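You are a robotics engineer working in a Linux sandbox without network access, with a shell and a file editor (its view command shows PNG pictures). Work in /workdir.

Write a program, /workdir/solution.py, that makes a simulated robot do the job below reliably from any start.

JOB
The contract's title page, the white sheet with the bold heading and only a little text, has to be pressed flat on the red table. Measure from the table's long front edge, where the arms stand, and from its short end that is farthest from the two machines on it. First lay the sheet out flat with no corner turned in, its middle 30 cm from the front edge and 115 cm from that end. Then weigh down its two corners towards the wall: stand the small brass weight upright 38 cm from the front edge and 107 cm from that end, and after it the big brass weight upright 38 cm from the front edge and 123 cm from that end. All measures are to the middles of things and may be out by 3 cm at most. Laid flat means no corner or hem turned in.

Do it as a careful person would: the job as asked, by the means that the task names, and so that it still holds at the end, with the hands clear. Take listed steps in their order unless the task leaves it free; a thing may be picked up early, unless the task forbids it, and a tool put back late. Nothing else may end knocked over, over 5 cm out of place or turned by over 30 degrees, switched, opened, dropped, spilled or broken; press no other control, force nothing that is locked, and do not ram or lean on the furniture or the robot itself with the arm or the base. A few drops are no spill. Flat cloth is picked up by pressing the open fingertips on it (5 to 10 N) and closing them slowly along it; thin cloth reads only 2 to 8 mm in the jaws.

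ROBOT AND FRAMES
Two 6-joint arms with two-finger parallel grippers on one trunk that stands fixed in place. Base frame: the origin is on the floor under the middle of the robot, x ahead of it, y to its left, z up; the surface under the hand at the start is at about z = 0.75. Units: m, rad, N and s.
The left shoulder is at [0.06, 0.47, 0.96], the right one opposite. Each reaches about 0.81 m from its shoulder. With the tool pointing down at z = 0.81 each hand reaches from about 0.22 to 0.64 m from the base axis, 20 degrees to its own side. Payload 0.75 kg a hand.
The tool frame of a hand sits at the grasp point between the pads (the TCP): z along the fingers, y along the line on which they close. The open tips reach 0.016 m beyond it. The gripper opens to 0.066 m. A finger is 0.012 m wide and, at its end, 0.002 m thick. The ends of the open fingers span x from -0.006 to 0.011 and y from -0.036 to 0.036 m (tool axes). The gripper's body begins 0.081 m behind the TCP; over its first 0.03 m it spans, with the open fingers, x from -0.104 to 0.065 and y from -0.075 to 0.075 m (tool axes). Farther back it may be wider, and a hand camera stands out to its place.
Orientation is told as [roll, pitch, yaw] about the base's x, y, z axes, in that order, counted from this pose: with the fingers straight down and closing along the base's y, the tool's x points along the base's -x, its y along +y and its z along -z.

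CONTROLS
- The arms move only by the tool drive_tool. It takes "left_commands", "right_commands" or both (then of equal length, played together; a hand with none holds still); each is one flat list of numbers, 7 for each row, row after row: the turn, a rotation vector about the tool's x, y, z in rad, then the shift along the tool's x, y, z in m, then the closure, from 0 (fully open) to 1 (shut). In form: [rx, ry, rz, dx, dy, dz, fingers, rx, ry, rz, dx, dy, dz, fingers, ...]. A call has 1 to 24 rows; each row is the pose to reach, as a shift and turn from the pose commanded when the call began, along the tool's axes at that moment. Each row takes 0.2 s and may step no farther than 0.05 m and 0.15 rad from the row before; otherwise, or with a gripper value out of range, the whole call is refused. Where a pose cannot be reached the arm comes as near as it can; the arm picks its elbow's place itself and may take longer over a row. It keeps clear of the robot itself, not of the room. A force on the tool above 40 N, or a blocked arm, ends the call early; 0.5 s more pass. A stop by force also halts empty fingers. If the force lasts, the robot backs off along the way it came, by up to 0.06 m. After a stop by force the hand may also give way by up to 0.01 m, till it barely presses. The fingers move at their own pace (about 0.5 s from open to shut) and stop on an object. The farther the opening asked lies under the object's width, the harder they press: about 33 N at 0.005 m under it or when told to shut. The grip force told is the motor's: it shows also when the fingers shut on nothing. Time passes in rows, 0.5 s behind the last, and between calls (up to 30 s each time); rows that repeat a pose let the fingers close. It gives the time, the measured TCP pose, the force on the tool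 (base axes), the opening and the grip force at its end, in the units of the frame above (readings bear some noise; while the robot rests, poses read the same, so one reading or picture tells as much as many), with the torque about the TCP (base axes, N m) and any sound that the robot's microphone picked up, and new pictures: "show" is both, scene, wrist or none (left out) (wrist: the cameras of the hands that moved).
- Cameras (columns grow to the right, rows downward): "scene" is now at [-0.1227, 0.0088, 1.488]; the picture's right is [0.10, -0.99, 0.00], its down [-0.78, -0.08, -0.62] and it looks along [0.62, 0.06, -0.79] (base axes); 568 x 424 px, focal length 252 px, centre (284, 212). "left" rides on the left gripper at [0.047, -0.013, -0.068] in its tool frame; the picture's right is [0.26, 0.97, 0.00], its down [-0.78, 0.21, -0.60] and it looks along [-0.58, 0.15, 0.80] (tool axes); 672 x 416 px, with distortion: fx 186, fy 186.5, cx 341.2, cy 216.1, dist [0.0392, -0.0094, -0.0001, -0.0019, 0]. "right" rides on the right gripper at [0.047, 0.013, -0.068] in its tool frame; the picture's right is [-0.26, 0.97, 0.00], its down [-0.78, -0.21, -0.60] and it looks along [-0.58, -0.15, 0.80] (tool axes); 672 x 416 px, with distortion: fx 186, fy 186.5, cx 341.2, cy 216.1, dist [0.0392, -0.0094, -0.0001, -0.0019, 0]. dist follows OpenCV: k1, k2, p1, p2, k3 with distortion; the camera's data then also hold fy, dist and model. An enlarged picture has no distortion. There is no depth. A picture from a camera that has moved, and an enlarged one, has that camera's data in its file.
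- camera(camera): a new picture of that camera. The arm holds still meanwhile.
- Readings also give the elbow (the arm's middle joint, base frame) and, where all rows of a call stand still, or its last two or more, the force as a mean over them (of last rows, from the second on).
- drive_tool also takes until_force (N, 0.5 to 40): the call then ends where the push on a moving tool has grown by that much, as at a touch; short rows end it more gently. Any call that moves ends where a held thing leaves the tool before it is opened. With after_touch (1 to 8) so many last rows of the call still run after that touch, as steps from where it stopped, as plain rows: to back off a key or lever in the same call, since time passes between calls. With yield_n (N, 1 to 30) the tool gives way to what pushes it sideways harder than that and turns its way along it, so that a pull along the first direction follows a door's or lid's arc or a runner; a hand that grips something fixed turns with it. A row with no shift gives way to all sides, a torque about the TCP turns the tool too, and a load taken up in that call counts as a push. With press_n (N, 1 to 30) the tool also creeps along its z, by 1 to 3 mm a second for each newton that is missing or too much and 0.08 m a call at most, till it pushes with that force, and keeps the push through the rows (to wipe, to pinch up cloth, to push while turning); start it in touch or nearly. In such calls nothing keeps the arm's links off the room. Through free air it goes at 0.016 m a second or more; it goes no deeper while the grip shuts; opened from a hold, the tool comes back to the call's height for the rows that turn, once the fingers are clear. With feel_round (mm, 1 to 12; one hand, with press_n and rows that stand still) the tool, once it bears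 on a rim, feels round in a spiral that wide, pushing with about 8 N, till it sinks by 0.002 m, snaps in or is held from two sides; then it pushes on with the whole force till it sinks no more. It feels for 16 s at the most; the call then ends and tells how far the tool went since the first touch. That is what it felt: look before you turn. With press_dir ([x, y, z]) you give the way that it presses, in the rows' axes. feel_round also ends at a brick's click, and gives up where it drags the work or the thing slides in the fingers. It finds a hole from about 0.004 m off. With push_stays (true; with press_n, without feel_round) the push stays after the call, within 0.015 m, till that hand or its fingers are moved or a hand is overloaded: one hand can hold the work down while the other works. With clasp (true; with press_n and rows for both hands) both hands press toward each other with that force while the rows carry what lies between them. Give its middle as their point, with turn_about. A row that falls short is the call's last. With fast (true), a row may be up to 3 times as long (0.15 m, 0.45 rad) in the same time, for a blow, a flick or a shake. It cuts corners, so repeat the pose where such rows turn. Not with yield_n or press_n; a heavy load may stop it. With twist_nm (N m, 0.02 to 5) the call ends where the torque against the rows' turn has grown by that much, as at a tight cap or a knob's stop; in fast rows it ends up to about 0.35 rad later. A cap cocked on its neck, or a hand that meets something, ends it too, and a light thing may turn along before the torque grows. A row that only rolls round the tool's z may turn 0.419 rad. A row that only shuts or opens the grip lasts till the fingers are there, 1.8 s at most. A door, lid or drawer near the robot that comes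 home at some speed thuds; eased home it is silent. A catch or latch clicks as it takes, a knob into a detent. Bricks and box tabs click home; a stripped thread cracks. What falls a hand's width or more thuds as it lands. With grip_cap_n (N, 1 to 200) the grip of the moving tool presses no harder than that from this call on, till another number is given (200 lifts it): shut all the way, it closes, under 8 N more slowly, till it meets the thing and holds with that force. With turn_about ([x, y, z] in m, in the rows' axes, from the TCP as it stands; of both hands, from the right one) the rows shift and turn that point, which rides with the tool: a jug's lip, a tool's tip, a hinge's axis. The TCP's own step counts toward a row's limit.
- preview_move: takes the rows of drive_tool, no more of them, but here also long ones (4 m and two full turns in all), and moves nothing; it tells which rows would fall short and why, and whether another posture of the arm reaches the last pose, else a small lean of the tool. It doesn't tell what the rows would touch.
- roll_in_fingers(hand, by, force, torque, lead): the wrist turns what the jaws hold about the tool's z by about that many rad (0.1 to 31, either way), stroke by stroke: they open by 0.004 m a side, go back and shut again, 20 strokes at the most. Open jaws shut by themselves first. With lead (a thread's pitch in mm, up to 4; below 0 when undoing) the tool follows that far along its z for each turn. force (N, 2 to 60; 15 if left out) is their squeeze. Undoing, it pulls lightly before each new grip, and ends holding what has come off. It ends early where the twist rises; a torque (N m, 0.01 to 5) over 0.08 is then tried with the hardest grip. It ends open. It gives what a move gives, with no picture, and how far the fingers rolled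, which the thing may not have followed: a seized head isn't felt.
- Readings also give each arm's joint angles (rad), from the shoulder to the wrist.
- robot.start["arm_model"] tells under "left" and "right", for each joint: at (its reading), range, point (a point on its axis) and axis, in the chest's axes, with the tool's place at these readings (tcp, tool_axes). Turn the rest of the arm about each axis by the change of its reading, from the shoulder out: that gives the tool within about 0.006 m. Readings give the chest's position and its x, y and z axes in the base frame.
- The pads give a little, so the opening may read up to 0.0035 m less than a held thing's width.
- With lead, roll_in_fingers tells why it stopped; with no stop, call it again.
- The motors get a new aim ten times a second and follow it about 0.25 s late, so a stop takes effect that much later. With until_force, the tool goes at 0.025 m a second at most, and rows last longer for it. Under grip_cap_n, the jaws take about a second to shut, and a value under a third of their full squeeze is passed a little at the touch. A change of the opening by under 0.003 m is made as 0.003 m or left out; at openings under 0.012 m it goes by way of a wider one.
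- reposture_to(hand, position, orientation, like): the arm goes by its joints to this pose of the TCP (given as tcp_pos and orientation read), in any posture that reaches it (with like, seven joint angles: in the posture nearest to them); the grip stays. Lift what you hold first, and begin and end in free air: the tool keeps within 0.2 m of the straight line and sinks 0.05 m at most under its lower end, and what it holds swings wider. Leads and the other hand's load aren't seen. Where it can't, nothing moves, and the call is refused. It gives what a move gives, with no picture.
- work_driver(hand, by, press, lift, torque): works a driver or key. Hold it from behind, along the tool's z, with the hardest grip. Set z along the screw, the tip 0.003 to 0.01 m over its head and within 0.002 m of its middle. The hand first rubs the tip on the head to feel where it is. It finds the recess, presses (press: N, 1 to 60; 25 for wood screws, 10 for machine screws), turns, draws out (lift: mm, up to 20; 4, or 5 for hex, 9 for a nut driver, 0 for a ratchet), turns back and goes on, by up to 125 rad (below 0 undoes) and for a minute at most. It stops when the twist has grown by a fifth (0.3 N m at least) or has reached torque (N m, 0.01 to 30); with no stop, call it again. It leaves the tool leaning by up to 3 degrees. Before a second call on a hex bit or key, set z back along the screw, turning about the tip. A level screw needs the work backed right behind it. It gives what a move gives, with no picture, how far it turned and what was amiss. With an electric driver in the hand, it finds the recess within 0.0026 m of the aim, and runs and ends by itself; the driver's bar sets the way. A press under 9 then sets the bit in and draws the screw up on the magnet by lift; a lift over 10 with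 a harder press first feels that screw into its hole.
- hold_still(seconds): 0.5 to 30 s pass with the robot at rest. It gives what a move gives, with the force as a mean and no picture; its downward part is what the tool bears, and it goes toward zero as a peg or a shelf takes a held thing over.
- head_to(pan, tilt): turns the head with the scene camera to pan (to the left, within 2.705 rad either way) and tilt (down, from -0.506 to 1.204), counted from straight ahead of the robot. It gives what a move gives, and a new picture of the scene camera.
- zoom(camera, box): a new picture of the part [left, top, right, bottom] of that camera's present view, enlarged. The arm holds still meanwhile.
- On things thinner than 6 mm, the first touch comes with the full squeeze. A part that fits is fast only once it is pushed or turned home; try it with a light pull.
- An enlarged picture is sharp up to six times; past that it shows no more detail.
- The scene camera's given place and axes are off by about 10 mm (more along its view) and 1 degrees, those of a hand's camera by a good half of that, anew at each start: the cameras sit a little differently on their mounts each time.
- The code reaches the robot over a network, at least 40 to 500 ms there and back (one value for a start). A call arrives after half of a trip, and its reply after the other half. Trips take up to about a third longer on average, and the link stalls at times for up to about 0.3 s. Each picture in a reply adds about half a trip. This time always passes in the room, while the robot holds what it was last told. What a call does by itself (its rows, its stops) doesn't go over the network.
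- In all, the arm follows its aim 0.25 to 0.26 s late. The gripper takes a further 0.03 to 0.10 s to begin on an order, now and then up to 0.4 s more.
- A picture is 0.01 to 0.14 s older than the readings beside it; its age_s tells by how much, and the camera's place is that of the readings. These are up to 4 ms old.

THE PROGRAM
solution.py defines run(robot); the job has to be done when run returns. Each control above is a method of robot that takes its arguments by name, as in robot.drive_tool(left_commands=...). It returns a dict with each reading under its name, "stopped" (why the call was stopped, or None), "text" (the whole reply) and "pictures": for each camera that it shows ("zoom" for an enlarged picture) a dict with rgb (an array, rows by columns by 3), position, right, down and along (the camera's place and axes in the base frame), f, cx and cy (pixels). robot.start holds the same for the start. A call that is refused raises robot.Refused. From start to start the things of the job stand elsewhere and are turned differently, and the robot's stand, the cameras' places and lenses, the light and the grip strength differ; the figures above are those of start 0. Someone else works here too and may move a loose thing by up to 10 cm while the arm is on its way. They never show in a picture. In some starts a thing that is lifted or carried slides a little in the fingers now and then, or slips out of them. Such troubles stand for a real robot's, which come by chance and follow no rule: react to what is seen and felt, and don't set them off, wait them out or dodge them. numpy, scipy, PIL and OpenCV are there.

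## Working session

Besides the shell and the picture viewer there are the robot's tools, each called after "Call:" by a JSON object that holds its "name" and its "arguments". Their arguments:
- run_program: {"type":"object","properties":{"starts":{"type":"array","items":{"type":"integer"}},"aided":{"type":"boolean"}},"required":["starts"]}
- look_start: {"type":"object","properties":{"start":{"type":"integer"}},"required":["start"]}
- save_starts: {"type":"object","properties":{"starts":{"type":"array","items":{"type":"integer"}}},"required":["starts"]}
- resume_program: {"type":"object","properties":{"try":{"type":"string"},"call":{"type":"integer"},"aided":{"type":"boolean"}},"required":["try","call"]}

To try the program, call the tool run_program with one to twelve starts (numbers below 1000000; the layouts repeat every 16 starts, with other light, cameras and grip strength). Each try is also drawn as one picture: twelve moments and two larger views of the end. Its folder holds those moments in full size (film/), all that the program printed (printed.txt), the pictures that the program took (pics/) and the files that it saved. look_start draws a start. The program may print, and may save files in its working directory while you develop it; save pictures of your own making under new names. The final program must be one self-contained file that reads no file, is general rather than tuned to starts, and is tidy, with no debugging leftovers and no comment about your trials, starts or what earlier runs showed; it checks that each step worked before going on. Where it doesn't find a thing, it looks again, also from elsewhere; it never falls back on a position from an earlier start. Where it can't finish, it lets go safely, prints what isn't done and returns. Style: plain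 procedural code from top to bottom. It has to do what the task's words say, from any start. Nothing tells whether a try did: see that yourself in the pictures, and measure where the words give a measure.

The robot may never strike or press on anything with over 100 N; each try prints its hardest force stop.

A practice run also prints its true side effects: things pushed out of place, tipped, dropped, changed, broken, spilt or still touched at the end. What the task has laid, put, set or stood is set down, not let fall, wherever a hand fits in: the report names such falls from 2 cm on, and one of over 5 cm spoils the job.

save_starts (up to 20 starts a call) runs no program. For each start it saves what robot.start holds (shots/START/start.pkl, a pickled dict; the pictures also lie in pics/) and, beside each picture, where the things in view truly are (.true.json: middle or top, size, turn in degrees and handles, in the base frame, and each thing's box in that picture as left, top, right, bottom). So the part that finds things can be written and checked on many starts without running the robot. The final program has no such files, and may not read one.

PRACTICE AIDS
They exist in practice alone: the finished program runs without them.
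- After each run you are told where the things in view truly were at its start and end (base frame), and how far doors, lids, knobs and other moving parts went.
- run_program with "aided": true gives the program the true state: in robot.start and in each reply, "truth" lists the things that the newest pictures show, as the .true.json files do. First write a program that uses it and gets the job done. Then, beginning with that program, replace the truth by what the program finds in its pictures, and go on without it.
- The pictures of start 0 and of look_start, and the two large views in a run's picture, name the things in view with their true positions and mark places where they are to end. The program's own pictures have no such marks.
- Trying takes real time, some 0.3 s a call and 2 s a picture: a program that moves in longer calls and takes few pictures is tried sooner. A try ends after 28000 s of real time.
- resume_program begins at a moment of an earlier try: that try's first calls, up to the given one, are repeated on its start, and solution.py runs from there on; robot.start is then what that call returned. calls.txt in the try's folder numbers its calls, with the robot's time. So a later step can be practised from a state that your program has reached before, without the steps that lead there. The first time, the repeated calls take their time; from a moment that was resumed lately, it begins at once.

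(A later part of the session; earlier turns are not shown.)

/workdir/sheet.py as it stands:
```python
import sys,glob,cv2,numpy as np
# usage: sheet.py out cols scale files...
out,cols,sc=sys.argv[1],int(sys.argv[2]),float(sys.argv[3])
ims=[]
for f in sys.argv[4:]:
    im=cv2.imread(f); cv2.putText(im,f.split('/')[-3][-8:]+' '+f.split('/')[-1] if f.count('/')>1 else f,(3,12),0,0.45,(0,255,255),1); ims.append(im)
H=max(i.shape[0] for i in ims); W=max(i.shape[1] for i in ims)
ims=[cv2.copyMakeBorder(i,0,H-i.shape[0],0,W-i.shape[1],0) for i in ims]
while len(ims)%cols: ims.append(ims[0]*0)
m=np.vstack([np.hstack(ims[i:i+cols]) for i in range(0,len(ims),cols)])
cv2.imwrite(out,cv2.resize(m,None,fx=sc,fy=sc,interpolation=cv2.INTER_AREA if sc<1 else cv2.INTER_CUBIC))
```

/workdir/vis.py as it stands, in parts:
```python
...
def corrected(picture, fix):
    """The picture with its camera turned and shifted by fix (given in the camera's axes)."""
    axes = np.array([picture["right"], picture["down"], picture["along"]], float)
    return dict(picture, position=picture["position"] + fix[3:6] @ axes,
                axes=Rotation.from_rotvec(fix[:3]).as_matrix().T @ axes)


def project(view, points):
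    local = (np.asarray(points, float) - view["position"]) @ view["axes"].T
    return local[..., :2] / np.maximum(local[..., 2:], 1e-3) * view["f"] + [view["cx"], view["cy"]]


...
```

Call:
{"name": "run_program", "arguments": {"starts": [2], "aided": true}}

```text
start 2: the program ran to its end; ended at 107 s after 59 calls; force stops 0; side effects: none; picture: runs/011_start2/film.png
truly, at the start (base frame, m): title contract sheet middle [0.41, 0.34, 0.75], its own corners [[0.59, 0.317, 0.75], [0.492, 0.502, 0.75], [0.23, 0.363, 0.75], [0.328, 0.178, 0.75]], 100% lying open; hundred gram weight middle [0.299, 0.111, 0.767], turned 88.0 degrees; half kilo weight middle [0.274, -0.178, 0.779], turned 77.0 degrees; plain toilet roll middle [0.6, -0.04, 0.799], turned -150.0 degrees; plain toilet roll middle [0.59, -0.16, 0.799], turned 0.0 degrees; plain toilet roll middle [0.72, -0.045, 0.799], turned -80.0 degrees; plain toilet roll middle [0.71, -0.17, 0.799], turned 70.0 degrees
truly, at the end (base frame, m): title contract sheet middle [0.41, 0.34, 0.75], its own corners [[0.59, 0.317, 0.75], [0.492, 0.502, 0.75], [0.23, 0.363, 0.75], [0.328, 0.178, 0.75]], 100% lying open; hundred gram weight middle [0.608, 0.235, 0.767], turned 63.0 degrees; half kilo weight middle [0.602, 0.07, 0.779], turned 150.0 degrees; plain toilet roll middle [0.6, -0.04, 0.799], turned -150.0 degrees; plain toilet roll middle [0.72, -0.045, 0.799], turned -80.0 degrees; plain toilet roll middle [0.59, -0.16, 0.799], turned 0.0 degrees; wrapped toilet roll middle [0.85, 0.1, 0.799], turned -90.0 degrees; plain toilet roll middle [0.71, -0.17, 0.799], turned 70.0 degrees; plain toilet roll middle [0.85, -0.04, 0.799], turned -10.0 degrees; wrapped toilet roll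 middle [0.85, 0.22, 0.799], turned -65.0 degrees; plain toilet roll middle [0.84, -0.16, 0.799], turned 140.0 degrees; wrapped toilet roll middle [0.85, 0.34, 0.799], turned -40.0 degrees; roll wrapper crank middle [0.646, -0.575, 0.923], turned to 0.0 degrees (shut 0.0, open 360.0); roll wrapper turntable middle [0.69, -0.39, 0.807], turned to 0.0 degrees (shut 0.0, open 360.0); tissue strip middle [0.77, 0.465, 0.75], its own corners [[0.622, 0.411, 0.75], [0.922, 0.421, 0.75], [0.918, 0.519, 0.75], [0.618, 0.509, 0.75]], 100% lying open
truly, parts that move: roll wrapper turntable turns from 0 (shut) to 360 (open) degrees: 0 at the start, 0 to 0 on the way, 0 at the end; roll wrapper crank turns from 0 (shut) to 360 (open) degrees: 0 at the start, 0 to 0 on the way, 0 at the end
   0.3  0.5] Mt [ 0.11 -0.43  0.08] 0.0396 None
  down [0.3652, -0.0187, 0.7949] [0.017, 0.014, -2.236] Ft [-5.2  0.7 -0.6] Mt [ 0.09 -0.43  0.07] 0.0396 None
open [0.3657, -0.0181, 0.7941] [0.017, 0.021, -2.232] Ft [ 9.5 -1.  -1.5] Mt [ 0.03 -0.35  0.07] 0.0655 None
    [ 0.37 -0.02] (array([ 0.374, -0.017,  0.779]), 0)
up [0.3638, -0.0196, 0.8939] [0.023, -0.014, -2.236] Ft [0.7 0.6 7.9] Mt [ 0.03  0.37 -0.  ] 0.0655 None
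    (array([ 0.374, -0.017,  0.779]), 0)
lefthalf dz 0.09 [0.3737, -0.0171, 0.88] [-0.035, 0.588, 2.142] Ft [-9.8 -1.2 -9.1] Mt [ 0.04 -0.42  0.04] 0.0655 None
lefthalf dz 0.06 [0.3737, -0.0176, 0.8803] [-0.035, 0.59, 2.138] Ft [-7.1  0.4 -8.9] Mt [ 0.07 -0.41  0.05] 0.0655 None
lefthalf dz 0.03 [0.3729, -0.0202, 0.8084] [-0.019, 0.566, 2.145] Ft [-3.9 -0.5 -7.4] Mt [ 0.05 -0.43  0.06] 0.0655 None
lefthalf dz 0.00 [0.3729, -0.0204, 0.8081] [-0.019, 0.566, 2.145] Ft [-4.8 -0.5 -7.8] Mt [ 0.1  -0.43  0.12] 0.0655 None
shut [0.3741, -0.0203, 0.808] [-0.014, 0.565, 2.152] Ft [ -9.1  -0.  -11.1] Mt [0.11 0.16 0.1 ] 0.0171 None
    [ 0.374 -0.017] (array([ 0.368, -0.021,  0.779]), 0) 28.8
lift [0.3675, -0.0127, 0.8124] [-0.016, 0.508, 2.152] Ft [-2.   0.1 15.5] Mt [-0.07  0.39 -0.14] 0.0171 None
    (array([ 0.362, -0.012,  0.783]), 1)
over [0.5139, 0.069, 0.8304] [-0.004, 0.601, 2.444] Ft [-17.5  -0.4  -9.6] Mt [-0.    0.4   0.07] 0.0171 None
over2 [0.5708, 0.0759, 0.8103] [-0.012, 0.581, 2.504] Ft [-20.1   0.4 -13.3] Mt [ 0.    0.41 -0.  ] 0.0171 None
    (array([0.566, 0.072, 0.78 ]), 3)
low [0.6043, 0.0748, 0.809] [-0.014, 0.601, 2.541] Ft [-16.    0.2 -20.5] Mt [-0.16  0.41 -0.06] 0.0171 None
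  down [0.6045, 0.0748, 0.809] [-0.014, 0.601, 2.541] Ft [ -8.5   1.1 -17.1] Mt [-0.06 -0.46 -0.08] 0.0171 None
  down [0.6053, 0.0748, 0.8089] [-0.016, 0.604, 2.541] Ft [  0.5   2.1 -13.8] Mt [-0.07 -0.53 -0.04] 0.0171 None
  down [0.6064, 0.0745, 0.8088] [-0.017, 0.611, 2.541] Ft [ -0.    1.1 -15.1] Mt [-0.05 -0.51 -0.04] 0.0171 None
  down [0.6073, 0.0744, 0.8089] [-0.017, 0.616, 2.539] Ft [ -4.    0.5 -21.9] Mt [-0.04 -0.56 -0.02] 0.0171 None
  down [0.6081, 0.0738, 0.8089] [-0.017, 0.621, 2.541] Ft [ -2.9   0.1 -22.2] Mt [-0.01 -0.56 -0.06] 0.0171 None
open [0.608, 0.0735, 0.8094] [-0.017, 0.621, 2.54] Ft [-3.  -0.1 -2.1] Mt [0.01 0.04 0.07] 0.0658 None
    [0.62 0.09] (array([0.602, 0.07 , 0.779]), 0)
up [0.6055, 0.0829, 0.8745] [-0.026, 0.548, 2.556] Ft [-3.5  0.2  7.5] Mt [-0.12  0.39 -0.03] 0.0658 None
    (array([0.602, 0.07 , 0.779]), 0)
```

```bash
cd /workdir; head -42 runs/011_start2/printed.txt | grep -v "^  down" | cut -c1-150; python3 - <<'E'
import pickle
L=pickle.load(open('runs/011_start2/out.pkl','rb'))
for t,r in L:
    if t in('lefthalf_h0.00','righthalf_h0.00'): print([l for l in r['text'].split('\n') if not l.startswith(('left_','right_','chest','head'))][:4])
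E
python3 sheet.py pics/a.png 4 0.55 $(ls runs/011_start2/pics/*.png | grep -v "000_\|scene" | sed -n '1,5p;9p;10,14p;19,23p')
```

```text
lefthund dz 0.09 [0.3009, 0.1084, 0.8619] [0.0, 0.159, -3.14] Ft [ 3.1  1.6 -5.6] Mt [ 0.32 -0.23 -0.04] 0.066 None
lefthund dz 0.06 [0.2994, 0.1107, 0.8311] [0.0, 0.159, -3.138] Ft [ 2.8  2.  -5.1] Mt [ 0.34 -0.25 -0.04] 0.066 None
lefthund dz 0.03 [0.2983, 0.1103, 0.8023] [0.0, 0.161, -3.14] Ft [ 3.   0.9 -4. ] Mt [ 0.38 -0.21 -0.01] 0.066 None
lefthund dz 0.00 [0.2983, 0.1108, 0.7712] [0.0, 0.159, -3.142] Ft [ 3.   2.2 -4.1] Mt [ 0.33 -0.19 -0.07] 0.066 None
shut [0.2987, 0.1103, 0.7704] [0.002, 0.161, 3.136] Ft [ 3.6  3.5 -7. ] Mt [ 0.42 -0.17  0.04] 0.0223 None
    [0.299 0.111] (array([0.299, 0.109, 0.767]), 0) 27.9
lift [0.2943, 0.1179, 0.7925] [-0.031, 0.14, 3.133] Ft [-1.3 -1.  10.2] Mt [-0.32  0.26  0.05] 0.0106 None
    (array([0.296, 0.118, 0.767]), 1)
over [0.5941, 0.2306, 0.8146] [0.019, 0.173, 2.81] Ft [-22.6  -1.9  -5. ] Mt [-0.06  0.38 -0.03] 0.0105 None
over2 [0.6021, 0.2336, 0.8051] [0.011, 0.166, 2.81] Ft [-24.   -0.9  -4.2] Mt [-0.14  0.38 -0.09] 0.0105 None
    (array([0.6  , 0.233, 0.777]), 1)
low [0.606, 0.2365, 0.7981] [-0.007, 0.167, 2.805] Ft [-24.3  -1.4  -5.3] Mt [-0.09  0.38 -0.05] 0.0105 None
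open [0.6072, 0.2372, 0.7859] [-0.009, 0.175, 2.805] Ft [ 5.7  0.3 -2. ] Mt [ 0.12 -0.4   0.04] 0.0655 None
    [0.62 0.25] (array([0.608, 0.235, 0.767]), 0)
up [0.6048, 0.2381, 0.8771] [-0.012, 0.127, 2.808] Ft [0.1 1.2 7.9] Mt [-0.04  0.39 -0.02] 0.0655 None
    (array([0.608, 0.235, 0.767]), 0)
righthalf dz 0.09 [0.2768, -0.1742, 0.8716] [-0.007, 0.014, -3.14] Ft [ 1.4 -0.5 -5.5] Mt [-0.35 -0.21 -0.03] 0.066 None
righthalf dz 0.06 [0.2735, -0.1773, 0.8391] [0.0, 0.005, -3.138] Ft [ 0.9 -1.4 -5.7] Mt [-0.35 -0.13 -0.07] 0.066 None
righthalf dz 0.03 [0.2747, -0.1776, 0.8082] [-0.004, -0.001, -3.136] Ft [-0.8 -1.3 -6.3] Mt [-0.31 -0.17 -0.02] 0.066 None
righthalf dz 0.00 [0.2744, -0.1781, 0.7776] [0.0, -0.004, 3.136] Ft [ 1.9 -1.  -5.2] Mt [-0.29 -0.26  0.06] 0.066 None
shut [0.2741, -0.1786, 0.7766] [0.002, -0.005, 3.136] Ft [-2.   3.5 -5.2] Mt [0.23 0.15 0.06] 0.0398 None
    [ 0.274 -0.178] (array([ 0.274, -0.172,  0.779]), 0) 28.1
lift [0.2667, -0.1879, 0.7978] [0.047, -0.037, 3.136] Ft [-0.6 -0.6 15.7] Mt [0.26 0.21 0.05] 0.0398 None
    (array([ 0.267, -0.182,  0.8  ]), 3)
over [0.3662, -0.0267, 0.8249] [0.002, 0.028, -2.255] Ft [-19.1   2.3   1.7] Mt [0.09 0.03 0.08] 0.0396 None
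over2 [0.3652, -0.0222, 0.8156] [0.016, 0.023, -2.241] Ft [-23.6   1.9   2.2] Mt [0.17 0.33 0.05] 0.0396 None
    (array([ 0.364, -0.015,  0.817]), 4)
low [0.3649, -0.0211, 0.8081] [0.017, 0.01, -2.239] Ft [-23.6   2.    2. ] Mt [0.18 0.25 0.1 ] 0.0396 None
open [0.3657, -0.0181, 0.7941] [0.017, 0.021, -2.232] Ft [ 9.5 -1.  -1.5] Mt [ 0.03 -0.35  0.07] 0.0655 None
    [ 0.37 -0.02] (array([ 0.374, -0.017,  0.779]), 0)
up [0.3638, -0.0196, 0.8939] [0.023, -0.014, -2.236] Ft [0.7 0.6 7.9] Mt [ 0.03  0.37 -0.  ] 0.0655 None
    (array([ 0.374, -0.017,  0.779]), 0)
['time_s: 47.8', "right joints allow a turn about the tool's z of: [5.236, -0.873]"]
['time_s: 81.5', 'left hand out of reach, approached as far as the arm can: row 1 (row 1: joint 6 at its end (1 is at the shoulder); short by 0.011 m and 0.017 rad)', "left joints allow a turn about the tool's z of: [0.0, -6.109]"]
```

View /workdir/pics/a.png

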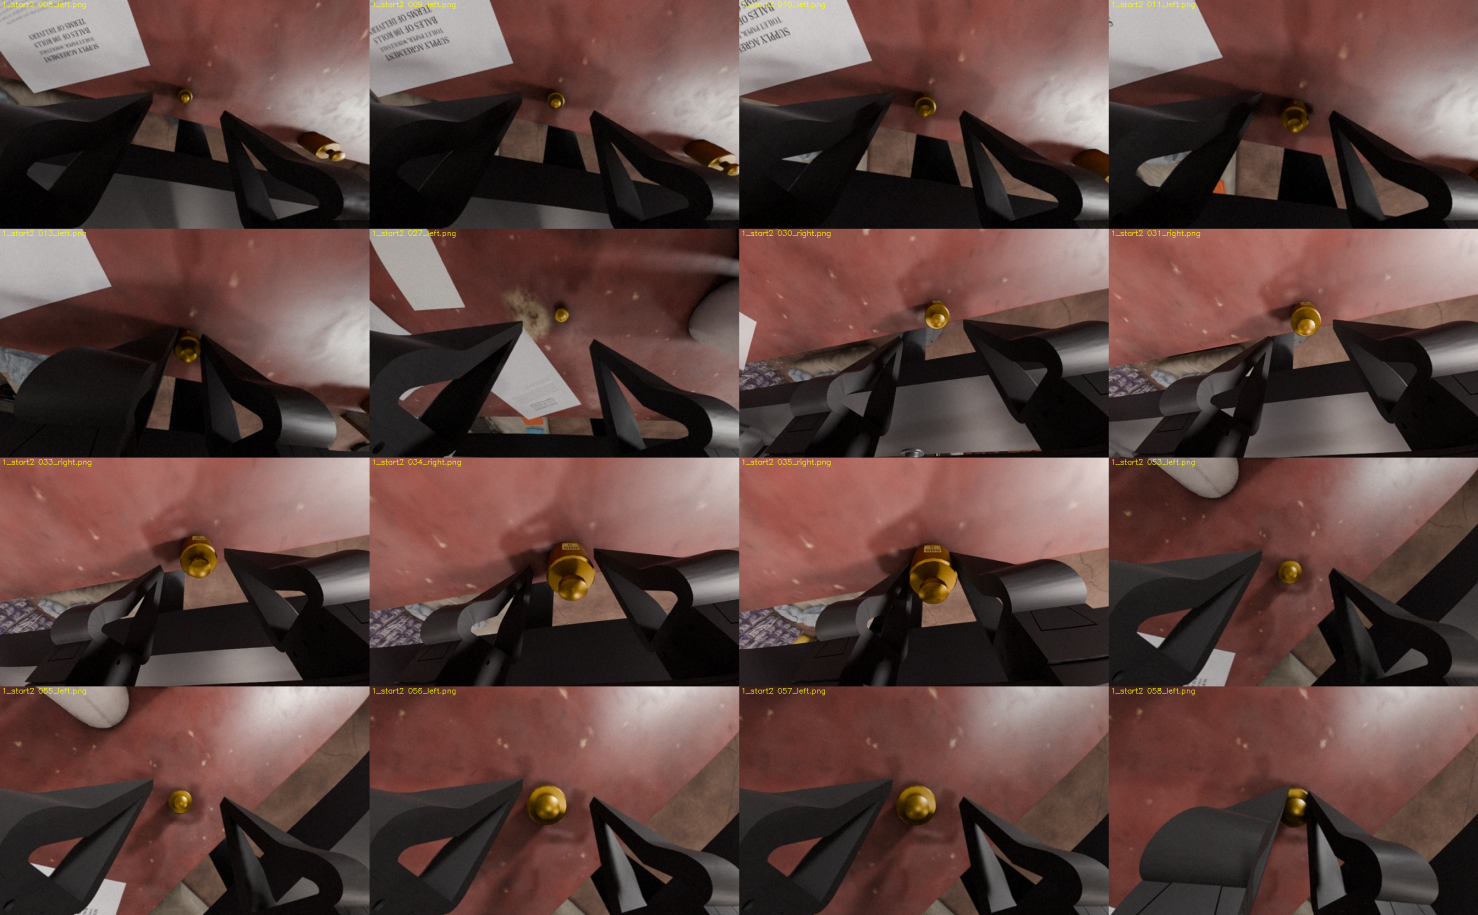

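```bash
cd /workdir
cat >> vis.py <<'E'


def brassiness(rgb):
    return (rgb[..., 1] - rgb[..., 2]) / (rgb[..., 1] + 8)
E
cat > t5.py <<'E'
import pickle
from vis import *
from scipy.optimize import minimize
FIX=pickle.load(open('fix.pkl','rb'))
o=pickle.load(open('runs/003_start0/out.pkl','rb'))
v=corrected(o[10]['pictures']['zoom'],FIX[0])
def ring(r,z): 
    a=np.linspace(0,2*np.pi,32,endpoint=False); return np.stack([r*np.cos(a),r*np.sin(a),np.full(32,z)],1)
def draw(im,v,xy,rings,col,k):
    for r,z in rings:
        p=(project(v,ring(r,z)+[*xy,0.75])-0.5)*k+(k-1)/2
        cv2.polylines(im,[np.int32(p*16)],True,col,1,cv2.LINE_AA,4)
k=4
im=cv2.resize(v['rgb'][:,:,::-1],None,fx=k,fy=k,interpolation=cv2.INTER_CUBIC).copy()
draw(im,v,(0.274,-0.375),[(0.02,0),(0.02,0.042),(0.0105,0.052)],(0,255,0),k)
a=im[120*k:260*k,170*k:320*k]
L=dict(pickle.load(open('runs/011_start2/out.pkl','rb')))
ims=[]
for t in ['righthalf_h0.00','righthalf_h0.06','lefthund_h0.00','lefthund_h0.06']:
    p=list(L[t]['pictures'].values())[0]['rgb']; b=brassiness(cv2.GaussianBlur(p.astype(np.float32),(0,0),0.8))
    c=p[120:260,270:440,::-1]; m=cv2.applyColorMap(np.uint8(np.clip(b[120:260,270:440],0,1)*255),cv2.COLORMAP_TURBO)
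    ims.append(cv2.resize(np.vstack([c,m]),None,fx=2,fy=2))
cv2.imwrite('pics/a.png',np.hstack([a[:,100:500]]+ims))
E
python3 t5.py
```

```text
(no output)
```

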